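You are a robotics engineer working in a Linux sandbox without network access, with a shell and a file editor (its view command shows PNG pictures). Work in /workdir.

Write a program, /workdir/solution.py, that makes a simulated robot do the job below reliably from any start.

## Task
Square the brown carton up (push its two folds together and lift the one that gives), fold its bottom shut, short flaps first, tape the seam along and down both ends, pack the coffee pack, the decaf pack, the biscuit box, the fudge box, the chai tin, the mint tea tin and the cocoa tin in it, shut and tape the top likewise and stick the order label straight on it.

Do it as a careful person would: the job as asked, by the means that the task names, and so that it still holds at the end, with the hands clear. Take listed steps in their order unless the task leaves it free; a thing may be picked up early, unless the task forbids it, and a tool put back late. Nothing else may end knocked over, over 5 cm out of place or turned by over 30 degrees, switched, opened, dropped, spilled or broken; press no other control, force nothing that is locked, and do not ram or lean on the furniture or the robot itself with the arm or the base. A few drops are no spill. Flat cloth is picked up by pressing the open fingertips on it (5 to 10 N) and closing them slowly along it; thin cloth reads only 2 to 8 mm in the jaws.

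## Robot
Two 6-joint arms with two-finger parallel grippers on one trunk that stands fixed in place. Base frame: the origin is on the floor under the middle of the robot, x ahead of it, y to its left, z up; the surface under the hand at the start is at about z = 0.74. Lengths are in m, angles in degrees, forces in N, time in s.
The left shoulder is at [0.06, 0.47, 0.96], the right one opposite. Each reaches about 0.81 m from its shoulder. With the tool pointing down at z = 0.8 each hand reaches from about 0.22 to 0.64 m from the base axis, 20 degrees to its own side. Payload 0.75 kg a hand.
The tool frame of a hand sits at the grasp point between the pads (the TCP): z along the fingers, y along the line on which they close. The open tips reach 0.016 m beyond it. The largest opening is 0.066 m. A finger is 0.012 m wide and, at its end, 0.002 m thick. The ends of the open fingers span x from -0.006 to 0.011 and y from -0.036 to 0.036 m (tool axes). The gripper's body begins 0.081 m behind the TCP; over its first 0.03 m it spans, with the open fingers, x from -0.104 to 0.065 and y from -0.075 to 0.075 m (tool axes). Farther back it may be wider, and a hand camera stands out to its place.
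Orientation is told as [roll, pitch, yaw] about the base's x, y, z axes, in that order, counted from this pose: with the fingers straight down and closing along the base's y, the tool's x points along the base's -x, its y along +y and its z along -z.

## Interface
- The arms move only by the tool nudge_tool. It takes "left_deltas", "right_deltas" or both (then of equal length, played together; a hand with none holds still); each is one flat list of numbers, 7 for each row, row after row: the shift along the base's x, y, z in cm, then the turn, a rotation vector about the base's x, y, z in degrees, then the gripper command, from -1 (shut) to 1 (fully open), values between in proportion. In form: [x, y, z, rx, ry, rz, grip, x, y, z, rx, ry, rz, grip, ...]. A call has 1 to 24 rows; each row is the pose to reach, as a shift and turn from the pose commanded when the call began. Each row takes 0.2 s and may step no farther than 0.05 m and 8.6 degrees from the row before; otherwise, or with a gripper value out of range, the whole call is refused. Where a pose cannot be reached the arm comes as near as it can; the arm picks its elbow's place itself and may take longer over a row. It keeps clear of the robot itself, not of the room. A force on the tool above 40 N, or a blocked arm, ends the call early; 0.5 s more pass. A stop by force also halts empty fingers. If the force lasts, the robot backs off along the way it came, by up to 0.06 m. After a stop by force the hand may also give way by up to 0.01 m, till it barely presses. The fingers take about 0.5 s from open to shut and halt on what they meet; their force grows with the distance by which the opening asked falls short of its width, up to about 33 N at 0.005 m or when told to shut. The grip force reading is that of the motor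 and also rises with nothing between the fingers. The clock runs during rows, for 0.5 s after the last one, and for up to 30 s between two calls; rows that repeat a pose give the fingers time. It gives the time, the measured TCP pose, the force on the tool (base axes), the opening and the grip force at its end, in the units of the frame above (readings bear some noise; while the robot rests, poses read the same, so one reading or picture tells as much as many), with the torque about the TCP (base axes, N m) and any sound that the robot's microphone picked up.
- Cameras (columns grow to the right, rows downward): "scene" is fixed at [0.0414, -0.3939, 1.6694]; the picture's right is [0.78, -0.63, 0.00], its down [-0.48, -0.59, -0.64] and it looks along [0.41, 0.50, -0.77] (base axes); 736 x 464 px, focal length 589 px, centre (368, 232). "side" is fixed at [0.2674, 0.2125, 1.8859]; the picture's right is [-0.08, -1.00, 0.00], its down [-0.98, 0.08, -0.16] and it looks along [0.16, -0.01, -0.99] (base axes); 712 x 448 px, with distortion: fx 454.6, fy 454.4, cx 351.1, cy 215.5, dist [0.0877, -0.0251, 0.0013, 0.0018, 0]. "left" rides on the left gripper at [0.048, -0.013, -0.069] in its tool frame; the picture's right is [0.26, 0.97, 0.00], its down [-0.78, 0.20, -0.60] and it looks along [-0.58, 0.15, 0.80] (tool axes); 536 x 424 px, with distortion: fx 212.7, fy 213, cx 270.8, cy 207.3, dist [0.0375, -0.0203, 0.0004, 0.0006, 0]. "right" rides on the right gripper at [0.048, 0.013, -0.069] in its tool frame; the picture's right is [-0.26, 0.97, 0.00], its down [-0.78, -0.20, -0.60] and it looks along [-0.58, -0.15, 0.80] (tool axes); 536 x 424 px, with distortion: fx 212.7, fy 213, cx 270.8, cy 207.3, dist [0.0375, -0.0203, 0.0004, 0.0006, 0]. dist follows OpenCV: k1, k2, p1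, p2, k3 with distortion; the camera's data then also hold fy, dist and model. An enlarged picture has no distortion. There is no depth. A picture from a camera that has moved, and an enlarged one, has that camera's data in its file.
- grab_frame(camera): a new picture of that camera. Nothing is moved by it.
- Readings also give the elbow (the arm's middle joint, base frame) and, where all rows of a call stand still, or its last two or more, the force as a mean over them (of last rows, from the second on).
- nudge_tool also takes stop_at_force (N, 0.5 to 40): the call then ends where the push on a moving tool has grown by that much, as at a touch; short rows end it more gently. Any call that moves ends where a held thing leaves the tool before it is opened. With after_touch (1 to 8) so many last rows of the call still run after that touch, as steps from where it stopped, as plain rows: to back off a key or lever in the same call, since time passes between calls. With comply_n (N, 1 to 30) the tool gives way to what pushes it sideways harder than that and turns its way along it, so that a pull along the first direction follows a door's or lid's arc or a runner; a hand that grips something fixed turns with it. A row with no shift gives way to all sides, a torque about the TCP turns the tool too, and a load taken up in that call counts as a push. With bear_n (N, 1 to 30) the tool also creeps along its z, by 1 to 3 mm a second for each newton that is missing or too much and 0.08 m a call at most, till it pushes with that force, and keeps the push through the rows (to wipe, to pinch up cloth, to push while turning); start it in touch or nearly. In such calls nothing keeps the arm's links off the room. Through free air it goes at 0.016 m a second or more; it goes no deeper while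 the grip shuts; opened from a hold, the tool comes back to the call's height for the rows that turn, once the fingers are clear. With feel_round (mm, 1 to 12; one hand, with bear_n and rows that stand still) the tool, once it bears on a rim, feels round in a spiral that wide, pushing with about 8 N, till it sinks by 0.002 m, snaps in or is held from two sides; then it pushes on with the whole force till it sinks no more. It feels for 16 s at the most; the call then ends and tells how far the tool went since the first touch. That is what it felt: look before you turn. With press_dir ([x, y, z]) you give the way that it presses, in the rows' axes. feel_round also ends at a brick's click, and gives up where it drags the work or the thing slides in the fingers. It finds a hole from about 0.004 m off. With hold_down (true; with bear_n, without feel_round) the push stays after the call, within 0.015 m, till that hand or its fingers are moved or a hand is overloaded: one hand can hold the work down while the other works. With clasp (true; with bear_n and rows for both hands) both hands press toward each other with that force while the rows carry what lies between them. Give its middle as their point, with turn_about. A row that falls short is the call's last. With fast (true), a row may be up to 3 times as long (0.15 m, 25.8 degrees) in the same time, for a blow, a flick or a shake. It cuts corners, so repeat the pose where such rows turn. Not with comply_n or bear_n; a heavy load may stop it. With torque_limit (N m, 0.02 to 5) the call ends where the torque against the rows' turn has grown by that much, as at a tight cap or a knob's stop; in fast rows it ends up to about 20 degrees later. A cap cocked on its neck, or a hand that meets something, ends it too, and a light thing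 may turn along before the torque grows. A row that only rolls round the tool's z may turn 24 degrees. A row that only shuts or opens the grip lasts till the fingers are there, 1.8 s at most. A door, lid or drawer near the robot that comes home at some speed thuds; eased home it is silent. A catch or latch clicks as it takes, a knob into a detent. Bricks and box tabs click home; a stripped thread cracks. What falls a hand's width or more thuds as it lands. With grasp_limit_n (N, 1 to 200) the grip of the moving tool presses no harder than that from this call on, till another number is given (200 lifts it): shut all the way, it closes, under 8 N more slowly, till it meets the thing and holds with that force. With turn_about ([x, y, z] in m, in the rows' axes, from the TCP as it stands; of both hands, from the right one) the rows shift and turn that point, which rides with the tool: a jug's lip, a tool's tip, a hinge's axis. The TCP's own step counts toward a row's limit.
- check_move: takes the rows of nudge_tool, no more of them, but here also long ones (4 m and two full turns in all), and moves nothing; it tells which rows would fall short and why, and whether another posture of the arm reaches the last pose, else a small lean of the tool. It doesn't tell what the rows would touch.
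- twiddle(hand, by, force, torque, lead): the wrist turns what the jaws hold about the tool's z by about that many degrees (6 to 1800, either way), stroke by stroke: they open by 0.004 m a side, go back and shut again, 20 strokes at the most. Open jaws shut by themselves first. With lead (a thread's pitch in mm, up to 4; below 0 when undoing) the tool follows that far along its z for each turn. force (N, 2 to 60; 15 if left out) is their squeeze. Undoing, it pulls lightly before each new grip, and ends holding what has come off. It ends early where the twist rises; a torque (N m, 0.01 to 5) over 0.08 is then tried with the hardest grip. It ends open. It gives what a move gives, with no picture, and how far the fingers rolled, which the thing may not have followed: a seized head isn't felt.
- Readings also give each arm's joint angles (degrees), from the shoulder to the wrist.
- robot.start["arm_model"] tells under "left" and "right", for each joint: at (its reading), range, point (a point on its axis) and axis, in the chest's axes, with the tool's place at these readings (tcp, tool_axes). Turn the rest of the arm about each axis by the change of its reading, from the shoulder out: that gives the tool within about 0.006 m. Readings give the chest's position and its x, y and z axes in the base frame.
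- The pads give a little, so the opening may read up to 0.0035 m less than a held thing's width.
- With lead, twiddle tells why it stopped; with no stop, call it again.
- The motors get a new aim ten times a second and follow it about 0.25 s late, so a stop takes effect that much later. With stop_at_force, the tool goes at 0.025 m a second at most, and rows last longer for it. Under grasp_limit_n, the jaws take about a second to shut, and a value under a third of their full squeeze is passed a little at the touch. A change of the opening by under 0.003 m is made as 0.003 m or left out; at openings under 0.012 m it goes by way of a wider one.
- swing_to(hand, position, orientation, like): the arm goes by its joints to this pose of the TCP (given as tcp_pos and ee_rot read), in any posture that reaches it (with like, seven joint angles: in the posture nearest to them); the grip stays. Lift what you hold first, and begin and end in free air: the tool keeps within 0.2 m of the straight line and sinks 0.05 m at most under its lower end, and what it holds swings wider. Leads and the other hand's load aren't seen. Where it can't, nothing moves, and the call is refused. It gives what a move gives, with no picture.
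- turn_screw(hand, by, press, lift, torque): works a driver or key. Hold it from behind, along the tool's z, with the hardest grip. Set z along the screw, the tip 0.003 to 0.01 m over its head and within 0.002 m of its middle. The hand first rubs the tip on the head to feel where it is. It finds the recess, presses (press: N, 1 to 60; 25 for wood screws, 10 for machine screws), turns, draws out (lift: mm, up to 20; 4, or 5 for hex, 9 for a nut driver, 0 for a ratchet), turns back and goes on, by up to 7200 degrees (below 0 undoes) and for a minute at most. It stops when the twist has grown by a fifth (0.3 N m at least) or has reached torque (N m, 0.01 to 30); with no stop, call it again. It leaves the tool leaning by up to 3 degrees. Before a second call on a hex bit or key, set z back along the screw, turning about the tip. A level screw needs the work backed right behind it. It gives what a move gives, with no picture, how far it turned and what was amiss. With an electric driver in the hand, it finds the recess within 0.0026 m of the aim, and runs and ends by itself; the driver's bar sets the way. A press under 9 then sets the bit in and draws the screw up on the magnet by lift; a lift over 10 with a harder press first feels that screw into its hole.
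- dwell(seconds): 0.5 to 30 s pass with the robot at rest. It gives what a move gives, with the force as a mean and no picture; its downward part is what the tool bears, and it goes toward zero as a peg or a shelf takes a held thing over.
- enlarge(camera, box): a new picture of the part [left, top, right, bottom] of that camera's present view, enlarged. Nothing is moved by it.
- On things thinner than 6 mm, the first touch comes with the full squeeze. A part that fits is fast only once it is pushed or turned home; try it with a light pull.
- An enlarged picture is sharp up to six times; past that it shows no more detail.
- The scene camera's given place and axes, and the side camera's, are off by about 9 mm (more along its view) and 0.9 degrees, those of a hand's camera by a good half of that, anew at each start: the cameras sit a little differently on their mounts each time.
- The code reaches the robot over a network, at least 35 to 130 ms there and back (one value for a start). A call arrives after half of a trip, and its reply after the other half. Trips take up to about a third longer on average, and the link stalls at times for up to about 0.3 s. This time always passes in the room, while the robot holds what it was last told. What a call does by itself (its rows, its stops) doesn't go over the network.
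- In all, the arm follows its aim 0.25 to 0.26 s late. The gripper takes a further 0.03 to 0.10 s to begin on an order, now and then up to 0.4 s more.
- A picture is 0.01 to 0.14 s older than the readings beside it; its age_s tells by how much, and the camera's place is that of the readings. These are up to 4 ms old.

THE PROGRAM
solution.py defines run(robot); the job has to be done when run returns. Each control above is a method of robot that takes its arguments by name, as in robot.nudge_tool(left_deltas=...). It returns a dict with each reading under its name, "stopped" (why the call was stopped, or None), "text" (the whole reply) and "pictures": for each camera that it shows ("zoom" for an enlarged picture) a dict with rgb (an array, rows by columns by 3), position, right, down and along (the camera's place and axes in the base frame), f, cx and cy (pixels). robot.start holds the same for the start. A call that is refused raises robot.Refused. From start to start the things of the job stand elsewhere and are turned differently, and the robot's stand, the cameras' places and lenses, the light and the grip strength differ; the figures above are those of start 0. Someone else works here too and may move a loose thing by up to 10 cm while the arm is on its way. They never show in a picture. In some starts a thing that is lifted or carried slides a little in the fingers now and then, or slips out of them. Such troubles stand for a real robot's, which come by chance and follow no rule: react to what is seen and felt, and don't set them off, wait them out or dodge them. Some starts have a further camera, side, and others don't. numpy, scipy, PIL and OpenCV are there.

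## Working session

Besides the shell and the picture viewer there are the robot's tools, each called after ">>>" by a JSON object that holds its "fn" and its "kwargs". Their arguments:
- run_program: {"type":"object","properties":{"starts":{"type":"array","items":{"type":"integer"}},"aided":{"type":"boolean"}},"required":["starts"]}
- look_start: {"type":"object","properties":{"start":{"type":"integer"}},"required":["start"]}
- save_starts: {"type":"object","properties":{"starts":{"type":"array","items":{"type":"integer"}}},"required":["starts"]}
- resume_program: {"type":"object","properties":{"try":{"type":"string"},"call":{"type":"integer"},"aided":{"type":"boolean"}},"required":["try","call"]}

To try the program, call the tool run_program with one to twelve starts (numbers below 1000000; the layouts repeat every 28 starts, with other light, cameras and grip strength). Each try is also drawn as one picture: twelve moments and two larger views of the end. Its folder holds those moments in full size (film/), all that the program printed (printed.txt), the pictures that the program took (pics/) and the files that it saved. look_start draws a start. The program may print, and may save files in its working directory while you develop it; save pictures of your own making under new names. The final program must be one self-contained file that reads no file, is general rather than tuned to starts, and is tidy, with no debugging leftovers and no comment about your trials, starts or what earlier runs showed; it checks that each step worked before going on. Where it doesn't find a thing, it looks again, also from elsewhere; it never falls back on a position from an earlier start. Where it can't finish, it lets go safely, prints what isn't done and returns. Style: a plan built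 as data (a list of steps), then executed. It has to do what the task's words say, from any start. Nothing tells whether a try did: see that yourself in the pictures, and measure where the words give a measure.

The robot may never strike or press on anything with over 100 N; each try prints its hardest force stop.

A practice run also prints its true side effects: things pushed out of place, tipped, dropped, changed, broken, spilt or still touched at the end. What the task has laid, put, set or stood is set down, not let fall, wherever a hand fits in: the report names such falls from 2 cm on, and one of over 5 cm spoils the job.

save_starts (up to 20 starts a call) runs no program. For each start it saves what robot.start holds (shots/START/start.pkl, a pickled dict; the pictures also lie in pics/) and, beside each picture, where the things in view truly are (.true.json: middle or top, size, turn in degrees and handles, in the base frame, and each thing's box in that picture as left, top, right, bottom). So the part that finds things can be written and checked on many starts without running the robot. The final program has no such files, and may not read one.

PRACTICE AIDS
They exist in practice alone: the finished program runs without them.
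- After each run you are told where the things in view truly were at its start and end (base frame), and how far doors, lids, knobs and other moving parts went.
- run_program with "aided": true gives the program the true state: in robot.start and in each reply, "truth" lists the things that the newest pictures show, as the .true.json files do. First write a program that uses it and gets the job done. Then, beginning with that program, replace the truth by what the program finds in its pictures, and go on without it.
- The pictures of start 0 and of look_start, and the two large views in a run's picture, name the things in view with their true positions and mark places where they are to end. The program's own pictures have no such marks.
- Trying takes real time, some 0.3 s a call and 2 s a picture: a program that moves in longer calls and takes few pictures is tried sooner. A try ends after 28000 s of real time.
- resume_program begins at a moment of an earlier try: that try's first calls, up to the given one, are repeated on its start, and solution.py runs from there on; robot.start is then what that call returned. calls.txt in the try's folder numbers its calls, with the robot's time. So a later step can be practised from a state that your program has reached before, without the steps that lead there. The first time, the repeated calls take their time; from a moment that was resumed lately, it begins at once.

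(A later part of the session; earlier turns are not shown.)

```bash
cd /workdir; cat src/rig.py; cat src/dev.py; cat src/exp.py
```

```text
# ---------------------------------------------------------------- moving

ROW_TIME, MOST_ROWS = 0.2, 24
JOINT_SWEEP = vec(1, 1, 1, 0.6, 0.6, 0.55)  # how much each joint moves the hand, by comparison
EASY_RANGE = np.array([[-90, 110], [-60, 62], [25, 160], [-165, 165], [15, 118], [-168, 168]], float)


class Failed(Exception):
    """A step can't be done."""


class Rig:
    """Moves the two arms along paths of absolute poses."""

    def __init__(self, robot):
        self.robot = robot
        self.left, self.right = Arm("left", robot.start), Arm("right", robot.start)
        self.arms = [self.left, self.right]
        self.reply = robot.start
        self.obstacles = list

    def take(self, reply):
        self.reply = reply
        for arm in self.arms:
            arm.read(reply)
        stopped = reply.get("stopped") or ("out of reach" if "out of reach" in reply["text"] else None)
        if stopped:
            for arm in self.arms:
                arm.aim, arm.sent, arm.sense, arm.load = arm.pose, arm.told, np.zeros(6), np.zeros(3)
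        return stopped

    def play(self, rows, touching=(), **options):
        """Plays {arm: [(pose, grip, force), ...]}; gives the reason if it was stopped."""
        count = max(len(r) for r in rows.values())
        calls = -(-count // MOST_ROWS)
        size = -(-count // calls)
        for first in range(0, count, size):
            args = dict(options)
            for arm, own in rows.items():
                own = (own + [own[-1]] * count)[first:min(first + size, count)]
                numbers, q = [], arm.posture(arm.aim if arm in touching else arm.pose, arm.joints)
                for pose, grip, force in own:
                    order, q = arm.order(pose, force, q)
                    numbers += [*(100 * (order.p - arm.sent.p)), *turn_of(order.R @ arm.sent.R.T), grip]
                args[arm.name + "_deltas"] = [float(v) for v in numbers]
                arm.aim, arm.sent, arm.grip, arm.load = pose, order, grip, force
            stopped = self.take(self.robot.nudge_tool(**args))
            if stopped:
                return stopped
        for arm in rows:
            if arm not in touching:
                arm.learn_sag()
        return None

    def follow(self, paths, speed=0.2, spin=40.0, grips=None, loads=None, hold=0, **options):
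        """Moves arms in step through {arm: [pose, ...]}, at so many m/s and degrees/s at most.

        `loads` gives the force with which an arm is to push, for all of its poses or for each; the others let up.
        """
        rows = {arm: [] for arm in paths}
        legs = max(len(p) for p in paths.values())
        filled = lambda first, rest: [first] + list(rest) + [rest[-1]] * (legs - len(rest))
        way = {arm: filled(arm.aim, p) for arm, p in paths.items()}
        load = {arm: filled(arm.load, np.atleast_2d((loads or {}).get(arm, np.zeros(3)))) for arm in paths}
        for k in range(legs):
            gaps = np.array([[*way[arm][k].gap(way[arm][k + 1]), norm(load[arm][k + 1] - load[arm][k])] for arm in paths])
            n = max(1, math.ceil((gaps / vec(speed, spin, 15.0)).max() / ROW_TIME - 1e-6))
            for arm in paths:
                grip = (grips or {}).get(arm, arm.grip)
                rows[arm] += [(way[arm][k].toward(way[arm][k + 1], t), grip, (1 - t) * load[arm][k] + t * load[arm][k + 1])
                              for t in np.arange(1, n + 1) / n]
        for r in rows.values():
            r += [r[-1]] * hold
        return self.play(rows, **options)

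    def move(self, arm, *poses, grip=None, load=None, **options):
        return self.follow({arm: poses}, grips={} if grip is None else {arm: grip}, loads={} if load is None else {arm: load}, **options)

    def push(self, arm, *poses, speed=0.05, **options):
        """A move in touch with something."""
        return self.move(arm, *poses, speed=speed, touching=[arm], **options)

    def settle(self, *arms, within=0.0015):
        """Trims free arms onto their aims."""
        for _ in range(3):
            off = [arm for arm in arms if norm(arm.aim.p - arm.pose.p) > within]
            if not off or self.follow({arm: [arm.aim] for arm in off}):
                break

    def clearance(self, arm, opening):
        """A function that gives the free room round an arm at some joint angles."""
        other = self.arms[arm is self.left]
        others, radii = other.balls(other.joints + other.offsets, other.opening)
        blocks = self.obstacles()
        at, axes, half = (np.array(part) for part in zip(*[(pose.p, pose.R, np.array(size) / 2) for pose, size in blocks]))

        def room(q):
            points, own = arm.balls(q, opening)
            beyond = np.abs((points - at[:, None]) @ axes) - half[:, None]
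            apart = np.linalg.norm(np.maximum(beyond, 0), axis=2) + np.minimum(beyond.max(2), 0)
            between = np.linalg.norm(points - others[:, None], axis=2) - radii[:, None] - 0.01
            return (np.vstack([apart, between]) - own).min()
        return room

    def route(self, arm, pose, opening, margin=0.025):
        """Poses along a free way to a pose, straight in the joint angles but for a detour or two; nothing if there is none."""
        room = self.clearance(arm, opening)
        first, last = arm.posture(arm.aim, arm.joints) + arm.offsets, arm.postures(pose)[0][0]
        ends = [(q, room(q) - 0.002) for q in (first, last)]
        steps = lambda a, b, size: np.linspace(a, b, 1 + math.ceil(np.abs((b - a) * JOINT_SWEEP).max() / size + 1e-6))[1:]
        needed = lambda q: min(margin, *[spare + 0.0008 * max(0, np.abs((q - end) * JOINT_SWEEP).max() - 3) for end, spare in ends])
        free = lambda a, b: all(room(q) > needed(q) for size in (12, 2.5) for q in steps(a, b, size))
        length = lambda way: np.linalg.norm(np.diff(way, axis=0) * JOINT_SWEEP, axis=1).sum()
        dice = np.random.default_rng(0)
        detour = lambda t, spread: np.clip(first + t * (last - first) + dice.normal(0, spread, 6) * vec(1, 1, 1, 1.3, 1.3, 2), *EASY_RANGE.T)
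        ways = [[first, last]] + sorted(([first, detour(dice.random(), dice.uniform(5, 30)), last] for _ in range(300)), key=length)
        ways += sorted(([first, detour(0.1, 20), detour(0.9, 20), last] for _ in range(600)), key=length)
        for way in ways:
            if all(room(q) > margin for q in way[1:-1]) and all(free(a, b) for a, b in zip(way, way[1:])):
                return [arm.chain(q)[2] for a, b in zip(way, way[1:]) for q in steps(a, b, 4)][:-1] + [pose]
        return None

    def travel(self, arm, pose, *further, grip=None, **options):
        """Takes an arm clear of everything to a pose, and straight on through further ones."""
        way = self.route(arm, pose, max(arm.opening, 0.033 * (1 + (-1 if grip is None else grip))))
        if way is None:
            raise Failed("the %s hand has no free way" % arm.name)
        return self.move(arm, *way, *further, grip=grip, **options)

    def look(self, camera):
        self.shot = self.robot.grab_frame(camera=camera)
        arm = next((arm for arm in self.arms if arm.name == camera), None)
        return View(self.shot["pictures"][camera], arm)
import time, json, pickle
from PIL import Image
np.set_printoptions(precision=4, suppress=True, linewidth=200)
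def ints(v): return '(' + ','.join(str(int(round(x))) for x in v) + ')'
def st(rig, tag='', who='lr'):
    s = '%s t=%.1f' % (tag, rig.reply.get('time', -1))
    for a in rig.arms:
        if a.name[0] in who: s += ' | %s s%s p%s e%s r%.1f F%s o%.1f' % (a.name[0], ints(1000*a.sag[:3]), ints(1000*a.pose.p), ints(1000*(a.pose.p - a.aim.p)), a.pose.gap(a.aim)[1], ints(a.force), 1000*a.opening)
    print(s)
def truth(rig):
    return {t['name']: t for t in (rig.shot.get('truth') or [])}
def snap(rig, cam, name, box=None):
    r = rig.robot.enlarge(camera=cam, box=[int(b) for b in box]) if box is not None else rig.robot.grab_frame(camera=cam)
    rig.shot = r
    p = r['pictures']['zoom' if box is not None else cam]
    Image.fromarray(p['rgb']).save(name + '.png')
    pickle.dump(dict(pic=p, truth=r.get('truth'), arms={a.name: (a.pose.p, a.pose.R, a.joints, a.opening) for a in rig.arms}), open(name + '.pkl', 'wb'))
    return View(p)
def zoom(rig, cam, name, at, size):
    v = View(rig.robot.start['pictures'][cam]) if cam in rig.robot.start.get('pictures', {}) else getattr(rig, '_v' + cam, None)
    if v is None:
        v = rig.look(cam); setattr(rig, '_v' + cam, v)
    c = v.project(at)[0]; h = size / 2 * v.K[0, 0] / norm(v.pose.p - at)
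    H, W = v.rgb.shape[:2]
    return snap(rig, cam, name, [max(0, c[0] - h * 1.5), max(0, c[1] - h), min(W, c[0] + h * 1.5), min(H, c[1] + h)])
import builtins
_log = open('log.txt', 'w')
def print(*a, **k):
    builtins.print(*a, **k, file=_log); _log.flush()
def cal4(rig):
    rig.left.offsets=vec(-1.2,0.1,-0.2,2.6,1.3,-3.0); rig.right.offsets=vec(1.1,0.2,-0.2,-2.6,-0.8,4.6)
    for a in rig.arms: a.read(rig.reply); a.aim=a.pose
def parts(rig, cam=None):
    if cam: rig.look(cam)
    T=truth(rig); c=T.get('brown carton')
    f=lambda t:'%s y%d t%d'%(ints(1000*np.array(t['centre'])),t['yaw'],t['tilt'])
    print('    box', f(c) if c else None, ' '.join(sorted('%s=%d'%(k.replace('brown carton ','').replace(' bottom flap','B').replace(' top flap','T').replace(' wall','W'),round(t['now'])) for k,t in T.items() if 'now' in t)), *['gun '+f(t) for k,t in T.items() if 'gun' in k])
class Quit(Exception): pass
def run(robot):
    try: experiment(robot)
    except Quit: pass
_take = Rig.take
def _take2(self, reply):
    extra = [l for l in reply['text'].split('\n') if not l.startswith(('time:', 'left_', 'right_', 'chest')) and 'joints allow' not in l and 'stops so far' not in l]
    if extra: print('  >> t=%.1f' % reply.get('time', -1), ' / '.join(extra)[:200])
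    r=_take(self, reply)
    if r and not getattr(self,'lax',False):
        st(self,'STOP'); snap(self,'scene','a9'); ang(self,None); raise Quit()
    return r
Rig.take = _take2
def ang(rig, cam='right'):
    if cam: rig.look(cam)
    T=truth(rig); c=T.get('brown carton')
    print('    box', c and (c['centre'], c['yaw'], c['tilt']), ' '.join(sorted('%s=%.1f'%(k.replace('brown carton ','').replace(' bottom flap','B').replace(' top flap','T').replace(' wall','W'),t['now']) for k,t in T.items() if 'now' in t)))
def hz(rig, cam, name, at, half):
    v=rig.look(cam); c=v.project(at)[0]
    return snap(rig,cam,name,[max(0,c[0]-half*1.25),max(0,c[1]-half),min(536,c[0]+half*1.25),min(424,c[1]+half)])
def tip(p, d, closing):
    d = unit(d); return Pose(np.array(p) - 0.016 * d, tool_axes(d, closing))
def lean(tilt, toward):
    """finger direction: tilted from straight down toward a heading"""
    return heading(toward)*math.sin(math.radians(tilt))-Z*math.cos(math.radians(tilt))
def finger(p, d, closing, off):
    R=tool_axes(d, closing); return Pose(np.array(p)-R@vec(0.0025,off,0.016),R)
def frame(rig):
    t=truth(rig)['brown carton']; return Pose(vec(t['centre'][0],t['centre'][1],0.74),rot(Z,t['yaw']+90))
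def cal(rig):
    import glob
    key=np.array(rig.robot.start['pictures']['scene']['position']) if 'scene' in rig.robot.start.get('pictures',{}) and 'START' not in globals() else None
    for f in glob.glob('/workdir/cal/*.pkl'):
        d=pickle.load(open(f,'rb'))
        if (f.endswith('/%d.pkl'%START) if key is None else norm(key-d['key'])<1e-6):
            for a in rig.arms:
                c=d[a.name]; a.offsets,a.lens,a.grey,a.clear,a.tips=c['offsets'],Pose(c['lp'],from_turn(c['lr'])),c['grey'],c['clear'],c['tips']
                a.read(rig.reply); a.aim=a.pose
            return
    raise Exception('no cal')
_read = Arm.read; READS=[]
def _read2(self, reply):
    _read(self, reply)
    if hasattr(self,'sent'):
        READS.append((self.name,self.joints,self.told.p,self.told.R,self.sent.p,self.sent.R,self.force,self.torque,reply.get('stopped'))); pickle.dump(READS,open('reads.pkl','wb'))
Arm.read=_read2
def boxframe(rig, cam=None, show=True):
    """true box frame: x long (left wall +), y (back wall +), z bottom->top"""
    from scipy.optimize import least_squares
    if cam: rig.look(cam)
    T={k.replace('brown carton ',''):t for k,t in truth(rig).items() if 'pivot' in t}
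    phi=[t['now'] if k!='back wall' else 180-t['now'] for k,t in T.items() if 'wall' in k]
    def model(phi):
        c,s=math.cos(math.radians(phi)),math.sin(math.radians(phi)); u=vec(-c,s,0); n=vec(s,c,0); m={}
        for e,sg in (('bottom',-1),('top',1)):
            m['front %s flap'%e]=(-0.085*u+vec(0,-0.00175,0.051*sg),-sg*X); m['back %s flap'%e]=(0.085*u+vec(0,0.00175,0.051*sg),sg*X)
            m['right %s flap'%e]=(-0.12*X-0.00175*n+0.047*sg*Z,sg*u); m['left %s flap'%e]=(0.12*X+0.00175*n+0.047*sg*Z,-sg*u)
        m['right wall']=(-0.12*X-0.085*u,-Z); m['back wall']=(-0.12*X+0.085*u,-Z); m['left wall']=(0.12*X+0.085*u,-Z)
        return m
    def res(x):
        P=Pose(x[:3],from_turn(x[3:6])); m=model(x[6])
        return np.concatenate([np.r_[P@m[k][0]-t['pivot'],0.05*(P.R@m[k][1]-t['axis'])] for k,t in T.items()]+[[(x[6]-p)*0.01 for p in phi],[(x[6]-90)*1e-5]])
    if not T: print('    no box'); return None
    best=min((least_squares(res,np.r_[0.45,0,0.85,r,90]) for r in ([70,70,70],[0,0,0],[170,0,0],[0,170,0],[0,0,170],[120,120,0])),key=lambda r:r.cost)
    x=best.x; B=Pose(x[:3],from_turn(x[3:6])); rig.phi=x[6]
    if show: print('    B%s hd%.1f up%s phi%.1f res%.1f'%(ints(1000*B.p),math.degrees(math.atan2(B.R[1,0],B.R[0,0])),ints(100*B.R[:,2]),x[6],1000*np.abs(best.fun).max()),' '.join(sorted('%s=%d'%(k.replace(' bottom flap','B').replace(' top flap','T'),round(t['now'])) for k,t in T.items() if 'flap' in k)))
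    return B
def jp(arm, poses, q=None):
    q=arm.postures(poses[0])[0][0] if q is None else q; Q=[]
    for p in poses: q=arm.posture(p,q); Q.append(q)
    Q=np.array(Q); print('  jp',arm.name,ints(Q[0]),ints(Q[-1]),'min',ints(Q.min(0)),'max',ints(Q.max(0)),'slack %.0f'%min(arm.slack(p) for p in poses))
FIXED=[(Pose(vec(0.5,0,0.64)),(1.2,2.4,0.2)),(Pose(vec(0,0,0.7)),(0.30,1.2,0.28)),(Pose(vec(0.86,0.1,0.85)),(0.2,0.7,0.25))]
def world(rig):
    """obstacles from the truth; rig.box = (pose,size) of the carton"""
    if not hasattr(rig,'known'): rig.known={}
    for k,t in truth(rig).items():
        if 'size' in t and 'centre' in t and 'carton' not in k: rig.known[k]=(Pose(t['centre'],rot(Z,t['yaw'])),t['size'])
    rig.obstacles=lambda: FIXED+list(rig.known.values())+([rig.box] if getattr(rig,'box',None) else [])
def back(pose,d): return pose.shifted(-d*pose.R[:,2])
def experiment(robot):
    rig = Rig(robot); L, R = rig.arms; cal(rig); rig.shot=robot.start; world(rig)
    F=frame(rig); rig.box=(F@Pose(vec(0,-0.085,0.007)),(0.275,0.41,0.014))
    def side(s,y,z,le):
        Rm=tool_axes(lean(le,-90*s),-s*X)
        return F@Pose(vec(0,y,z)-Rm@vec(0.0085,0,0.016),Rm)
    A=lambda y,z: side(1,0.12+y,z,15)
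    C=lambda y,z: side(-1,-0.29-y,z,-3)
    print(np.round(A(0,0).R[:,0],2),np.round(C(0,0).R[:,0],2)); jp(L,[A(0,0)]); jp(R,[C(0,0)])
    rig.travel(L,A(0.008,0.05),A(0.008,0.004)); rig.travel(R,C(0.01,0.05),C(0.01,0.006)); rig.settle(L,R); st(rig,'pre')
    rig.push(L,A(0.008,0.0),load=-4*Z); st(rig,'fence')
    Yf=F.R[:,1]
    rig.push(R,C(-0.008,0.006),speed=0.03); st(rig,'touch'); ang(rig,'scene')
    for k,P in enumerate((26,34,42,50)):
        rig.follow({L:[L.aim],R:[C(-0.008,0.006)]},loads={L:-0.7*P*Yf-4*Z,R:P*Yf},touching=rig.arms)
        rig.push(R,C(-0.014,0.056),load=P*Yf,speed=0.03); st(rig,'lift'); ang(rig,'scene'); zoom(rig,'scene','a%d'%k,F@vec(0,-0.1,0.02),0.4)
        rig.push(R,C(-0.008,0.006),load=P*Yf,speed=0.03)
```

```bash
cd /workdir; cat src/see.py; cat src/calib.py
```

```text
# ---------------------------------------------------------------- pictures

TABLE = 0.74


class View:
    """A picture with the camera that took it."""

    def __init__(self, data, arm=None):
        self.rgb = np.ascontiguousarray(data["rgb"])
        R = np.column_stack([data["right"], data["down"], data["along"]])
        self.pose = self.told = Pose(data["position"], Rotation.from_matrix(R).as_matrix())
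        self.K = np.array([[data["f"], 0, data["cx"]], [0, data.get("fy", data["f"]), data["cy"]], [0, 0, 1.0]])
        self.dist = np.array(data.get("dist", np.zeros(5)), float)
        self.size = np.array(self.rgb.shape[1::-1])
        self.clear = np.ones(self.rgb.shape[:2], bool)
        self.arm, self.masks = arm, {}
        if arm:
            self.joints = arm.joints
            self.in_hand = arm.told.inv() @ self.told
            self.tool = arm.chain(arm.joints)[2].inv() @ arm.told
            self.place()

    def place(self):
        """Puts a hand camera where the arm's calibration says it was."""
        arm = self.arm
        self.pose = arm.chain(self.joints + arm.offsets)[2] @ self.tool @ arm.lens @ self.in_hand

    def grey(self):
        """Samples of the table's colour."""
        grid = np.array([[x, y, TABLE] for x in np.arange(0.3, 0.62, 0.01) for y in np.arange(-0.6, 0.6, 0.01)])
        rgb = self.at(self.rgb, self.project(grid[self.sees(grid)])).astype(float)
        return rgb[(rgb.min(1) > 0.75 * rgb.max(1)) & (rgb.max(1) > 45)]

    def balance(self, grey):
        """Scales the colours so that the table is 1 in each."""
        self.light = cv2.GaussianBlur((self.rgb / grey).astype(np.float32), (0, 0), 0.7)
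        self.hsv = cv2.cvtColor(self.light, cv2.COLOR_RGB2HSV)

    def at(self, picture, pixels):
        px = np.clip(pixels.astype(int), 0, self.size - 1)
        return picture[px[:, 1], px[:, 0]]

    def sees(self, points, margin=2):
        c, px = self.pose.inv() @ points, self.project(points)
        ahead = c[:, 2] > 0.55 * np.hypot(c[:, 0], c[:, 1]) + 0.01
        return ahead & np.all((px > margin) & (px < self.size - margin), 1) & self.at(self.clear, px)

    def project(self, points):
        c = self.pose.inv() @ np.atleast_2d(points)
        depth = np.maximum(c[:, 2], 1e-3)
        x, y = c[:, 0] / depth, c[:, 1] / depth
        k1, k2, p1, p2, k3 = self.dist
        r2 = np.minimum(x * x + y * y, 3.0)
        g = 1 + r2 * (k1 + r2 * (k2 + r2 * k3))
        u = x * g + 2 * p1 * x * y + p2 * (r2 + 2 * x * x)
        v = y * g + 2 * p2 * x * y + p1 * (r2 + 2 * y * y)
        return np.column_stack([u * self.K[0, 0] + self.K[0, 2], v * self.K[1, 1] + self.K[1, 2]])

    def sights(self, pixels):
        """The directions of pixels, in the camera's axes."""
        if not len(pixels):
            return np.zeros((0, 3))
        n = cv2.undistortPoints(np.asarray(pixels, float).reshape(-1, 1, 2), self.K, self.dist).reshape(-1, 2)
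        return units(np.column_stack([n, np.ones(len(n))]))

    def on_level(self, pixels, z):
        d = self.sights(pixels) @ self.pose.R.T
        return self.pose.p + d * ((z - self.pose.p[2]) / np.minimum(d[:, 2], -1e-3))[:, None]


def units(v):
    return v / np.linalg.norm(v, axis=-1, keepdims=True)


class Colour:
    """A hue with the saturation and brightness (the table's is 1) that go with it."""

    def __init__(self, hue, spread, saturation, brightness=(0.15, 9.0), tint=None):
        self.hue, self.spread, self.saturation, self.brightness = hue, spread, saturation, brightness
        rgb = cv2.cvtColor(np.float32([[[hue, 1, 1]]]), cv2.COLOR_HSV2RGB)[0, 0]
        self.tint = np.float32(unit(rgb - rgb.mean()) if tint is None else tint)

    def mask(self, view):
        if self not in view.masks:
            h, s, v = cv2.split(view.hsv)
            view.masks[self] = ((np.abs(wrap(h - self.hue)) <= self.spread) & (s >= self.saturation[0]) & (s <= self.saturation[1])
                                & (v >= self.brightness[0]) & (v <= self.brightness[1]))
        return view.masks[self]


CARD = Colour(32, 11, (0.24, 0.66))
TAPE = Colour(31, 10, (0.62, 1))
RED = Colour(3, 11, (0.5, 1))
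BLACK = Colour(0, 180, (0, 0.4), (0, 0.55), tint=-np.ones(3) / 6)
WHITE = Colour(0, 180, (0, 0.25), (1.15, 9), tint=np.ones(3) / 6)

# ---------------------------------------------------------------- shapes


def block(size, at=(0, 0, 0), rounded=0.0):
    """The corners of a block that stands on the point given."""
    signs = np.array([[a, b, c] for a in (-1, 1) for b in (-1, 1) for c in (-1, 1)])
    cuts = 0.586 * rounded * (1 - np.eye(3)) if rounded else np.zeros((1, 3))
    return np.vstack([signs * (np.array(size) / 2 - cut) for cut in cuts]) + at + Z * size[2] / 2


def drum(radius, height, at):
    return np.array([heading(a) * radius + Z * z for a in range(0, 360, 15) for z in (0, height)]) + at


def edges_of(points):
    """The edges of a convex body: for each, its two ends and the normals of its two faces."""
    hull = ConvexHull(points)
    normal = hull.equations[:, :3]
    return np.array([[*points[np.delete(corners, k)], normal[i], normal[j]]
                     for i, corners in enumerate(hull.simplices) for k, j in enumerate(hull.neighbors[i])
                     if i < j and normal[i] @ normal[j] < 0.999])


def border(a, b, face, outward):
    """The free edge of a thin sheet."""
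    return [a, b, face, unit(0.05 * outward - face)]


class Thing:
    """A rigid thing of coloured parts, [(colour, edges), ...]; it is searched for by blocks, [(colour, size, foot), ...]."""

    def __init__(self, name, parts, blocks, period=180):
        self.name, self.parts, self.blocks, self.period = name, parts, blocks, period
        self.size, self.pose = vec(*blocks[0][1]), None

    def stand(self, x, y, yaw):
        self.pose = Pose(vec(x, y, TABLE), rot(Z, yaw))

    @property
    def yaw(self):
        return math.degrees(math.atan2(self.pose.R[1, 0], self.pose.R[0, 0]))

    @property
    def place(self):
        return vec(*self.pose.p[:2], self.yaw)


def pack(name, size, colour, rounded=0.0):
    return Thing(name, [(colour, edges_of(block(size, rounded=rounded)))], [(colour, size, (0, 0, 0))])


def tin(name, colour):
    shape = np.vstack([block((0.0454, 0.0454, 0.001)), block((0.0474, 0.0474, 0.0001), (0, 0, 0.0357))])
    return Thing(name, [(colour, edges_of(shape))], [(colour, (0.048, 0.048, 0.036), (0, 0, 0))], 90)


def goods():
    return [pack("coffee pack", (0.095, 0.048, 0.034), BLACK, 0.006),
            pack("decaf pack", (0.095, 0.048, 0.034), Colour(223, 14, (0.42, 1)), 0.0065),
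            pack("biscuit box", (0.1, 0.045, 0.03), Colour(43, 7, (0.62, 1))),
            pack("fudge box", (0.075, 0.045, 0.028), Colour(338, 12, (0.28, 0.8))),
            tin("chai tin", Colour(3, 11, (0.36, 1))),
            tin("mint tea tin", Colour(115, 30, (0.22, 1))),
            tin("cocoa tin", Colour(22, 7, (0.55, 1)))]


def flat_carton():
    """The flat carton about its middle: the flaps' edges lie along y, the folds along x."""
    edges = [border(vec(0.137 * s, -0.202, 0.0138), vec(0.137 * s, 0.032, 0.0138), Z, s * X) for s in (-1, 1)]
    for y, low, high in ((-0.204, 0.006, 0.0138), (0.203, 0.0005, 0.008)):
        edges += [[vec(-0.045, y, z), vec(0.045, y, z), face, Y * np.sign(y)] for z, face in ((low, -Z), (high, Z))]
        edges += [[vec(0.055 * s, y - 0.001 * np.sign(y), z), vec(0.128 * s, y - 0.001 * np.sign(y), z), face, Y * np.sign(y)]
                  for s in (-1, 1) for z, face in ((low, -Z), (high, Z))]
    return Thing("flat carton", [(CARD, np.array(edges))], [(CARD, (0.272, 0.407, 0.004), (0, 0, 0.006))])


def tape_gun():
    """The gun lying on its side, about the middle of its outline: x runs from the handle to the roller."""
    handle, roll = (RED, (0.1305, 0.022, 0.03), (-0.08825, -0.017, 0.014)), (0.036, 0.0085, 0.005)
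    return Thing("tape gun", [(RED, edges_of(block(*handle[1:], 0.006))), (TAPE, edges_of(drum(0.054, 0.048, roll)))],
                 [handle, (RED, (0.06, 0.06, 0.002), (*roll[:2], 0.052))], 360)


def order_label():
    size, foot = (0.114, 0.076, 0.0002), (0, 0, 0.075)
    return Thing("order label", [(WHITE, edges_of(block(size, foot)))], [(WHITE, size, foot)])


# ---------------------------------------------------------------- fitting


def solve(misses, x, sigma, soft, rounds=4, likely=None):
    """Makes the misses small, paying little heed to those well over `soft`; x keeps within about sigma of what is likely."""
    likely, x = x if likely is None else likely, np.array(x, float)
    for _ in range(rounds):
        r = misses(x)
        J = np.column_stack([(misses(x + 1e-3 * step) - r) / 1e-3 for step in np.diag(sigma)])
        weight = 0.25 / (soft ** 2 + r ** 2)
        step = np.linalg.solve(J.T @ (J * weight[:, None]) + np.eye(len(x)), -J.T @ (weight * r) - (x - likely) / sigma)
        x += step * sigma
        if np.abs(step).max() < 0.003:
            break
    return x, misses(x)


def trace(view, thing, reach):
    """Finds a thing's outline within so many pixels of where it should be: rows of (sight, edge's start, edge's end)."""
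    found = [np.zeros((0, 3, 3))]
    eye = thing.pose.inv() @ view.pose.p
    for colour, edges in thing.parts:
        a, b, one, other = edges.transpose(1, 0, 2)
        rim = np.sum(one * (eye - a), 1) * np.sum(other * (eye - a), 1) < 0
        a, b, out = a[rim], b[rim], (one + other)[rim]
        across = units(np.cross(a - eye, b - eye))
        flip = (np.sum(across * out, 1) < 0)[:, None]
        a, b, across = np.where(flip, b, a), np.where(flip, a, b), np.where(flip, -across, across)
        length = view.K[0, 0] * np.linalg.norm(units(a - eye) - units(b - eye), axis=1)
        count = np.where(length < 3, 0, np.ceil(np.sqrt(length / 2))).astype(int)
        if not count.sum():
            continue
        which = np.repeat(np.arange(len(a)), count)
        points = a[which] + (b - a)[which] * np.concatenate([(np.arange(n) + 1) / (n + 1) for n in count])[:, None]
        px = view.project(thing.pose @ points)
        normal = units(view.project(thing.pose @ (points + 1e-4 * across[which])) - px + 1e-9)
        steps = np.arange(-reach - 3, reach + 3.1, 0.5)
        line = np.float32(px[:, None] + steps[:, None] * normal[:, None] - 0.5)
        tint = cv2.remap(view.light, line[..., 0], line[..., 1], cv2.INTER_LINEAR) @ colour.tint
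        fall = np.minimum(tint[:, 3:-9], tint[:, 1:-11] + 0.05) - np.maximum(tint[:, 9:-3], tint[:, 12:])
        best, rows = 6 + np.argmax(fall * (1 - 0.2 * np.abs(steps[6:-6]) / reach), 1), np.arange(len(px))
        near = tint[rows[:, None], best[:, None] + np.arange(-4, 5)]
        slope = np.maximum(-np.diff(near, axis=1), 0) ** 2 + 1e-12
        px = px + normal * (steps[best] + slope @ np.arange(-1.75, 1.8, 0.5) / slope.sum(1))[:, None]
        own = colour.mask(view)
        ok = (view.sees(thing.pose @ points, 5) & (fall[rows, best - 6] > 0.045) & view.at(view.clear, px + 3 * normal)
              & (view.at(own, px - 1.5 * normal) | view.at(own, px - 2.5 * normal)))
        if colour is not BLACK:
            ok &= view.at(view.hsv[..., 2], px + 3 * normal) > 0.25
        found.append(np.stack([view.sights(px[ok]), a[which][ok], b[which][ok]], 1))
    return np.concatenate(found)


def off_edge(view, thing, traced):
    """By how many pixels traced points lie outside the thing's edges."""
    eye = thing.pose.inv() @ view.pose
    across = units(np.cross(traced[:, 1] - eye.p, traced[:, 2] - eye.p))
    return view.K[0, 0] * np.sum(across * (traced[:, 0] @ eye.R.T), 1)


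def paint(views, colour, heights, cells):
    """For places on the table: 1 where the views agree on a body of this colour between two heights, -1 where on none."""
    votes, weights = 0.0, 0.1
    for view in views:
        mask = cv2.morphologyEx(colour.mask(view).astype(np.uint8), cv2.MORPH_CLOSE, np.ones((5, 5))) > 0
        levels = [np.column_stack([cells, np.full(len(cells), TABLE + z)]) for z in heights]
        seen = np.array([view.sees(points) for points in levels])
        filled = np.all(~seen | [view.at(mask, view.project(points)) for points in levels], 0)
        steep = np.maximum(units(view.pose.p - levels[0])[:, 2], 0) ** 2
        weight = steep * np.where(filled, seen.mean(0), 1.0)
        votes, weights = votes + weight * (2.0 * filled - 1), weights + weight
    return votes / weights


def search(views, thing, area, avoid=(), cell=0.004):
    """The likeliest place (x, y, yaw) of a thing within an area (two corners), and how well it fits, from 0 to 1."""
    reach = max(norm(np.abs(foot[:2]) + np.array(size[:2]) / 2) for _, size, foot in thing.blocks) + 0.015
    half = math.ceil(reach / cell)
    xs, ys = (np.arange(low - half * cell, high + half * cell, cell) for low, high in zip(*area))
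    cells = np.stack(np.meshgrid(xs, ys, indexing="ij"), -1)
    maps = [np.float32(paint(views, colour, (foot[2] + 0.25 * size[2], foot[2] + size[2]), cells.reshape(-1, 2))).reshape(cells.shape[:2])
            for colour, size, foot in thing.blocks]
    free = np.ones(cells.shape[:2], bool)
    for at, radius in avoid:
        free &= np.linalg.norm(cells - at[:2], axis=-1) > radius
    local = np.stack(np.meshgrid(*[np.arange(-half, half + 1) * cell] * 2, indexing="ij"), -1)
    best = (None, -1.0)
    for yaw in np.arange(-thing.period / 2, thing.period / 2, min(15.0, 0.6 / reach)):
        fit = 0.0
        for (_, size, foot), painted in zip(thing.blocks, maps):
            beyond = (np.abs(local @ rot(Z, yaw)[:2, :2] - foot[:2]) - np.array(size[:2]) / 2).max(-1)
            core, ring = (beyond < 0) & (beyond > -0.03), (beyond > 0.002) & (beyond < 0.012)
            fit = fit + cv2.filter2D(painted, -1, np.float32(core / core.sum() - ring / ring.sum()), borderType=cv2.BORDER_CONSTANT)
        fit = np.where(free, fit / 2 / len(maps), -1)[half:-half, half:-half]
        i, j = np.unravel_index(np.argmax(fit), fit.shape)
        if fit[i, j] > best[1]:
            best = (vec(*cells[i + half, j + half], yaw), float(fit[i, j]))
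    return best
# ---------------------------------------------------------------- calibration

BENCH = ((0.2, -0.7), (0.8, 0.8))  # the part of the table that the arms can work on
FINGERTIPS = np.array([[0.0085, -0.0328, 0.016], [0.0085, 0.0328, 0.016]])
ARM_SIGMA = np.r_[np.full(6, 3.0), np.full(3, 0.005), np.full(3, 0.4)]


def around(at, radius):
    return (at[0] - radius, at[1] - radius), (at[0] + radius, at[1] + radius)


def study_hand(arm, views):
    """Learns a hand camera's colour balance and where it sees the open fingers."""
    arm.grey = np.median(np.vstack([view.grey() for view in views]), 0)
    bright = np.sort([view.rgb.max(2) for view in views], 0)[-2] / arm.grey.mean()
    dark = cv2.resize(np.float32(bright), None, fx=4, fy=4, interpolation=cv2.INTER_CUBIC) < 0.65
    outlines = sorted(cv2.findContours(np.uint8(dark), cv2.RETR_EXTERNAL, cv2.CHAIN_APPROX_NONE)[0], key=len)[-2:]
    outlines = sorted(((c[:, 0] + 0.5) / 4 for c in outlines), key=lambda c: c[:, 0].mean())
    arm.tips = views[0].sights([c[np.argmax(c @ vec(0.55 * inward + 0.25 * arm.side, -1))] for c, inward in zip(outlines, (1, -1))])
    arm.clear = cv2.dilate(np.uint8(cv2.GaussianBlur(bright, (3, 3), 0) < 0.55), np.ones((3, 3))) == 0
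    for view in views:
        view.balance(arm.grey)
        view.clear = arm.clear


def tip_misses(view):
    seen = (view.arm.lens @ view.in_hand).inv() @ FINGERTIPS
    return view.K[0, 0] * (seen[:, :2] / seen[:, 2:] - view.arm.tips[:, :2] / view.arm.tips[:, 2:]).ravel()


def adjust(arms, views, things, misses, soft, tips=0.7):
    """Fits both arms' joint offsets, their cameras' seats and the things' places to what was seen."""
    own = [next(view for view in views if view.arm is arm) for arm in arms]

    def all_misses(x):
        for arm, numbers in zip(arms, x[:24].reshape(2, 12)):
            arm.offsets, arm.lens = numbers[:6], Pose(numbers[6:9], from_turn(numbers[9:]))
        for view in views:
            view.place()
        for thing, place in zip(things, x[24:].reshape(-1, 3)):
            thing.stand(*place)
        return np.concatenate([misses()] + [tip_misses(view) * soft / tips for view in own] * 4)

    x = np.concatenate([np.r_[arm.offsets, arm.lens.p, turn_of(arm.lens.R)] for arm in arms] + [thing.place for thing in things])
    sigma = np.r_[ARM_SIGMA, ARM_SIGMA, np.tile([0.05, 0.05, 10], len(things))]
    return solve(all_misses, x, sigma, soft, likely=np.r_[np.zeros(24), x[24:]])[1]


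def keep_clear_of(things):
    """Circles on the table that the things fill."""
    return [(thing.pose @ vec(*foot), max(size[:2]) / 2 + 0.03) for thing in things for _, size, foot in thing.blocks]


def spot(views, thing, avoid):
    """Where most single views find a thing, with each view's own finding; nothing if none does."""
    finds = [(view, *search([view], thing, BENCH, avoid, 0.008)) for view in views]
    finds = [find for find in finds if find[2] > 0.45]
    if not finds:
        return []
    near = lambda find: [other for other in finds if norm(other[1][:2] - find[1][:2]) < 0.08]
    finds = near(max(finds, key=lambda find: sum(fit - 0.4 for _, _, fit in near(find)) + find[2]))
    thing.stand(*max(finds, key=lambda find: find[2])[1])
    return finds


def calibrate(arms, views, gun, carton, items):
    """Finds the things and the arms' errors together; gives the things that it found."""
    sightings = {gun: spot(views, gun, [])}
    taken = keep_clear_of([gun] if gun.pose else [])
    sightings.update({thing: spot(views, thing, taken) for thing in [carton] + items if thing.blocks[0][0] is not BLACK})
    middle = lambda thing: vec(0, 0, thing.blocks[0][2][2] + thing.size[2] / 2)
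    marks = [(view, thing, view.project(vec(*place[:2], TABLE) + middle(thing))[0])
             for thing, finds in sightings.items() for view, place, _ in finds]
    things = [thing for thing, finds in sightings.items() if finds]
    for soft in (10, 3):
        adjust(arms, views, things, lambda: np.concatenate([v.project(t.pose @ middle(t))[0] - px for v, t, px in marks]), soft)
    for thing in things:
        thing.stand(*search(views, thing, around(thing.place, 0.04))[0])
    for reach, soft in ((9, 3.0), (5, 1.2), (3, 0.6)):
        traces = [(view, thing, trace(view, thing, reach)) for view in views for thing in things]
        traces = [t for t in traces if len(t[2]) > 2]
        misses = adjust(arms, views, things, lambda: np.concatenate([off_edge(*t) for t in traces]), soft)
    return misses
```

```bash
cd /workdir; cat src/exp_stand.py; cat src/exp_square.py; cat show.sh; cat t18.py; cat t19.py; grep -n -A22 SURVEY runs/024_start4/solution.py | head -70; cat runs/042_start4/log.txt
```

```text
START=6
def stand(rig):
    L,R=rig.arms
    B=boxframe(rig,'scene'); rig.box=(B,(0.25,0.18,0.275)); world(rig)
    hand=lambda s,out: finger(vec(s*(0.1265+out),0.03,0),vec(-s*math.cos(0.35),0,math.sin(0.35)),-s*Y,0)
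    for arm in (R,L): rig.travel(arm,B@hand(arm.side,0.04),B@hand(arm.side,0.008),grip=-arm.side)
    rig.settle(L,R)
    def carry(path,force,**o):
        return rig.follow({a:[P@hand(a.side,0) for P in path] for a in rig.arms},loads={a:[-a.side*force*P.R[:,0] for P in path] for a in rig.arms},touching=rig.arms,**o)
    gap=lambda: norm(L.pose@vec(0.0025,0,0.016)-R.pose@vec(0.0025,0,0.016))
    N=12
    carry([B],0,speed=0.03); carry([B],N); st(rig,'clasp'); g=gap()
    E=Pose(vec(0.42,-0.05,0.877),np.column_stack([Y,X,-Z]))
    path=[B.shifted(0.03*Z)]+[B.toward(E,t).shifted(Z*(0.03+0.04*math.sin(math.pi*t)**0.7-0.01*t)) for t in np.arange(1,10)/10]+[E.shifted(0.012*Z),E]
    ok=True
    for k in range(0,12,2):
        carry(path[k:k+2],N,speed=0.1 if k<10 else 0.04,spin=30); print(k,'gap %.1f'%(1000*(gap()-g))); P=path[k+1]
        if gap()<g-0.007: ok=False; break
    carry([P],0); rig.follow({a:[P@hand(a.side,0.05)] for a in rig.arms},speed=0.08)
    return ok
def topframe(B):
    up=np.sign(B.R[2,2]); h=math.degrees(math.atan2(B.R[1,0],B.R[0,0]))
    return Pose(B.p+0.051*Z,rot(Z,h))
def experiment(robot):
    rig = Rig(robot); L, R = rig.arms; cal(rig); rig.look('scene'); world(rig)
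    rig.follow({a:[back(a.aim,0.06)] for a in rig.arms})
    for _ in range(3):
        if stand(rig): break
    B=boxframe(rig,'scene'); rig.box=(B,(0.25,0.18,0.275)); zoom(rig,'scene','a1',B.p,0.5)
    T=topframe(B)
    def flap(s,th,r=0.055,out=0.004):
        c,n=math.cos(math.radians(th)),math.sin(math.radians(th)); le=math.radians(50-40*max(0,th)/130)
        return T@finger(vec(s*0.12175,0,-0.004)+r*vec(-s*n,0,c)+out*vec(s*c,0,n),vec(-s*math.sin(le),0,-math.cos(le)),s*X*0+np.cross(Z,s*X),0)
    for a in rig.arms:
        print(np.round(flap(a.side,90).R[:,0],2)); jp(a,[flap(a.side,t) for t in range(0,131,10)])
        rig.travel(a,flap(a.side,0,out=0.035),flap(a.side,0,out=0.012),grip=-1)
    rig.settle(L,R)
    def fold(ths,**o): rig.follow({a:[flap(a.side,t) for t in ths] for a in rig.arms},speed=0.06,touching=rig.arms,**o); st(rig,str(ths[-1])); boxframe(rig,'scene')
    fold([0,10,20,30,40]); fold([50,60,70,80,90]); fold([100,110,120,130]); zoom(rig,'scene','a2',B.p,0.5)
    robot.dwell(seconds=7)
    fold([120,110,100,90,80])
    rig.follow({a:[a.aim.shifted(0.12*Z)] for a in rig.arms}); boxframe(rig,'scene'); zoom(rig,'scene','a3',B.p,0.5)
def experiment(robot):
    rig = Rig(robot); L, R = rig.arms; cal(rig); rig.shot=robot.start
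    F=frame(rig); yaw=math.degrees(math.atan2(F.R[1,0],F.R[0,0]))
    d=F.R@lean(49,0); up=F.R@unit(vec(1,0,1))
    pin=lambda x,z,y=-0.03: finger(F@vec(-0.137+x,y,z),d,up,-0.002)
    hook=lambda y,z: finger(F@vec(-0.035,-0.29+y,z),lean(50,70+yaw),heading(70+yaw),-0.034)
    def arc(a,r=0.16,out=0.006):
        c,s=math.cos(math.radians(a)),math.sin(math.radians(a))
        return hook(0.17-r*c-out*s,0.0035+r*s-out*c)
    print([int(R.slack(arc(a))) for a in range(10,140,15)])
    print(L.slack(pin(-0.012,0.01)))
    rig.swing({L:pin(-0.015,0.06),R:hook(-0.015,0.06)},grips={L:-1})
    rig.follow({L:[pin(-0.012,0.0075)],R:[hook(-0.012,0.004)]},speed=0.1); rig.settle(L,R); st(rig,'pre')
    rig.push(L,pin(0.005,0.0075),speed=0.03); st(rig,'in','l'); rig.push(L,pin(0.010,0.003),speed=0.02); rig.push(L,L.aim,load=-8*Z); st(rig,'pin','l'); ang(rig,'scene')
    rig.push(R,hook(0.008,0.0045),arc(12),speed=0.03); st(rig,'lift'); ang(rig,'scene')
    rig.push(R,*[arc(a) for a in (20,30,40)],*[arc(a,0.15) for a in (50,60,70,80,90)],speed=0.08); st(rig,'90'); ang(rig,'scene')
    rig.push(R,*[arc(a,0.14) for a in (100,110,120)],speed=0.06); st(rig,'120'); ang(rig,'scene')
    zoom(rig,'scene','a2',F@vec(-0.05,-0.0,0.08),0.4)
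    for a in (100,80,60):
        rig.push(R,arc(a+10,0.14),arc(a,0.14),speed=0.06); st(rig,str(a)); ang(rig,'scene')
    rig.push(R,*[arc(a,0.14) for a in (70,80,90,100,110,120,130,140)],speed=0.08); st(rig,'140'); ang(rig,'scene')
    for a in (120,100,80,60):
        rig.push(R,arc(a+10,0.14),arc(a,0.14),speed=0.06); st(rig,str(a)); ang(rig,'scene')
    zoom(rig,'scene','a3',F@vec(-0.05,-0.0,0.08),0.4)
    robot.dwell(seconds=3); ang(rig,'scene')
#!/bin/bash
# show.sh glob cols scale : log of the last run and a montage
cd /workdir; R=$(ls -d runs/* | sort -t/ -k2 -n | tail -1); echo $R; cat $R/log.txt | cut -c1-330 | tail -${4:-60}; [ -n "$1" ] && python3 mont.py v/a.png ${2:-3} ${3:-0.7} 1.3 $(cd $R; for f in $1.png; do echo $R/$f; done)
from tools import *
import pickle
exec(open('src/dev.py').read().replace("_log = open('log.txt', 'w')","import sys; _log=sys.stdout").replace("Arm.read=_read2",""))
start=pickle.load(open('shots/0/start.pkl','rb'))
L,R=Arm('left',start),Arm('right',start)
if __name__=='__main__':
    B0=Pose(vec(0.515,-0.035,0.828),np.column_stack([Y,Z,X]))
    for sg in (1,-1):
        for arm,s in ((L,1),(R,-1)):
            h=finger(vec(s*0.1235,0.045,0),vec(-s*math.cos(0.35),0,math.sin(0.35)),sg*Y,0)
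            path=[Pose(B0.p+vec(-0.095*t,0,0.085*min(1,3*t)),rot(Y,90*t)@B0.R)@h for t in np.linspace(0,1,10)]
            print(sg,np.round(path[-1].R[:,0],2)); jp(arm,path)
from t18 import *
rows={'left':[],'right':[]}
for f in glob.glob('runs/0[34]*/reads.pkl'):
    for name,q,tp,tR,sp,sR,F,Tq,stop in pickle.load(open(f,'rb')):
        if stop: continue
        a=L if name=='left' else R
        a.offsets=np.zeros(6)
        fk=a.chain(q)[2]; told=Pose(tp,tR); sent=Pose(sp,sR)
        want=sent@told.inv()@fk
        qs=a.posture(want,q); dq=wrap(qs-q)
        if np.abs(dq).max()>15 or np.abs(dq).max()<1e-3: continue
        J=np.array([np.r_[(a.chain(q+s)[2].p-fk.p)/1e-4,np.radians(turn_of(a.chain(q+s)[2].R@fk.R.T))/1e-4] for s in np.degrees(1e-4)*np.eye(6)])
        rows[name].append(np.r_[dq,-J@np.r_[F,Tq],'042' in f])
for n,r in rows.items():
    r=np.unique(np.round(r,3),axis=0); print(n,len(r))
    for j in range(6):
        k=np.polyfit(r[:,j],r[:,6+j],1); print('  ',j,np.round(k,2),'res %.2f'%np.std(np.polyval(k,r[:,j])-r[:,6+j]),'range',np.round([r[:,j].min(),r[:,j].max()],1))
    print(np.round(r[r[:,12]>0][:,:12],1)[-4:],np.round(r[r[:,12]>0][:,:12],1)[:3])
369:SURVEY = [((0.36, 0.39, 0.91, -40, -5, 90), (0.51, -0.01, 0.95, 35, -30, 75)),
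370-          ((0.46, 0.13, 1.11, -50, -30, 90), (0.47, -0.44, 0.92, 35, 5, 90)),
371-          ((0.40, 0.12, 0.94, 15, -30, 60), (0.30, -0.41, 0.94, 25, -20, 90)),
372-          ((0.43, 0.22, 0.90, -50, 20, 0), (0.49, -0.41, 0.91, 45, -10, 0)),
373-          ((0.44, 0.16, 0.90, 0, -10, -90), (0.45, -0.25, 1.00, 45, -25, -90)),
374-          ((0.30, 0.24, 0.92, -20, -30, -90), (0.33, -0.36, 1.03, 0, -15, 0)),
375-          ((0.36, 0.32, 0.90, -40, -20, -15), (0.45, -0.03, 0.92, 40, 5, 30)),
376-          ((0.36, 0.35, 1.03, 0, -10, 0), (0.35, -0.02, 0.99, 5, -25, 30))]
377-def attitude(x, y, z, rx, ry, rz):
378-    return Pose(vec(x, y, z), rot(X, rx) @ rot(Y, ry) @ rot(Z, rz) @ DOWN)
379-def run(robot):
380-    rig = Rig(robot); L, R = rig.arms; D=[]
381:    for k,pair in enumerate(SURVEY):
382-        rig.swing({a:attitude(*p) for a,p in zip(rig.arms,pair)},hold=1,speed=0.24,spin=42)
383-        for cam in ('left','right')+(('scene',) if k in (1,5) else ()):
384-            r=robot.grab_frame(camera=cam); D.append((cam,r))
385-    pickle.dump((robot.start,D),open('survey.pkl','wb'))
386-    print(rig.reply['time'])
387-
388-
[ 0.   -0.97  0.26] [ 0.    1.   -0.05]
  jp left (49,47,79,12,43,133) (49,47,79,12,43,133) min (49,47,79,12,43,133) max (49,47,79,12,43,133) slack 23
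  jp right (15,26,120,-2,36,108) (15,26,120,-2,36,108) min (15,26,120,-2,36,108) max (15,26,120,-2,36,108) slack 27
pre t=10.2 | l s(-1,-7,4) p(402,56,756) e(2,0,-1) r0.6 F(8,-7,-2) o66.0 | r s(3,1,-2) p(400,-393,763) e(0,0,0) r0.3 F(-4,-1,2) o66.0
fence t=11.2 | l s(-1,-7,4) p(402,56,756) e(2,1,3) r0.6 F(2,1,10) o65.9 | r s(3,1,-2) p(400,-393,763) e(0,0,0) r0.3 F(-5,0,2) o66.0
touch t=12.5 | l s(-1,-7,4) p(402,56,756) e(2,1,3) r0.5 F(0,2,12) o65.9 | r s(3,1,-2) p(399,-378,763) e(-1,-4,0) r0.3 F(-6,-4,2) o66.0
    box ([0.402, -0.078, 0.742], -91.0, 0) backW=178.0 leftB=0.0 leftW=2.0 rightB=-0.0 rightT=-0.0 rightW=2.0
lift t=17.5 | l s(-1,-7,4) p(406,57,756) e(6,2,2) r0.8 F(-5,15,7) o66.0 | r s(3,1,-2) p(403,-372,815) e(3,-3,2) r0.6 F(0,-10,-4) o66.0
    box ([0.406, -0.076, 0.753], -91.0, 5) backW=175.3 leftB=-0.0 leftT=0.0 leftW=4.7 rightB=0.0 rightW=4.7
lift t=24.1 | l s(-1,-7,4) p(408,56,756) e(8,1,2) r1.0 F(-2,17,9) o65.9 | r s(3,1,-2) p(405,-368,814) e(5,1,2) r0.9 F(-2,-13,-3) o66.0
    box ([0.407, -0.077, 0.742], -90.0, 0) backW=161.5 leftB=0.0 leftT=0.0 leftW=18.5 rightB=0.0 rightW=18.5
lift t=30.7 | l s(-1,-7,4) p(409,56,756) e(9,1,2) r1.1 F(-5,21,6) o66.0 | r s(3,1,-2) p(407,-367,815) e(7,1,3) r1.5 F(-2,-16,-3) o66.0
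    box ([0.408, -0.077, 0.742], -90.0, 0) backW=161.3 leftB=0.0 leftT=0.0 leftW=18.7 rightB=0.0 rightW=18.7
lift t=37.3 | l s(-1,-7,4) p(411,56,756) e(11,1,3) r1.4 F(-2,19,7) o66.0 | r s(3,1,-2) p(408,-368,816) e(8,1,4) r1.7 F(-2,-19,-2) o66.0
    box ([0.41, -0.077, 0.742], -90.0, 0) backW=160.9 leftB=0.0 leftT=0.0 leftW=19.1 rightB=0.0 rightW=19.1
```

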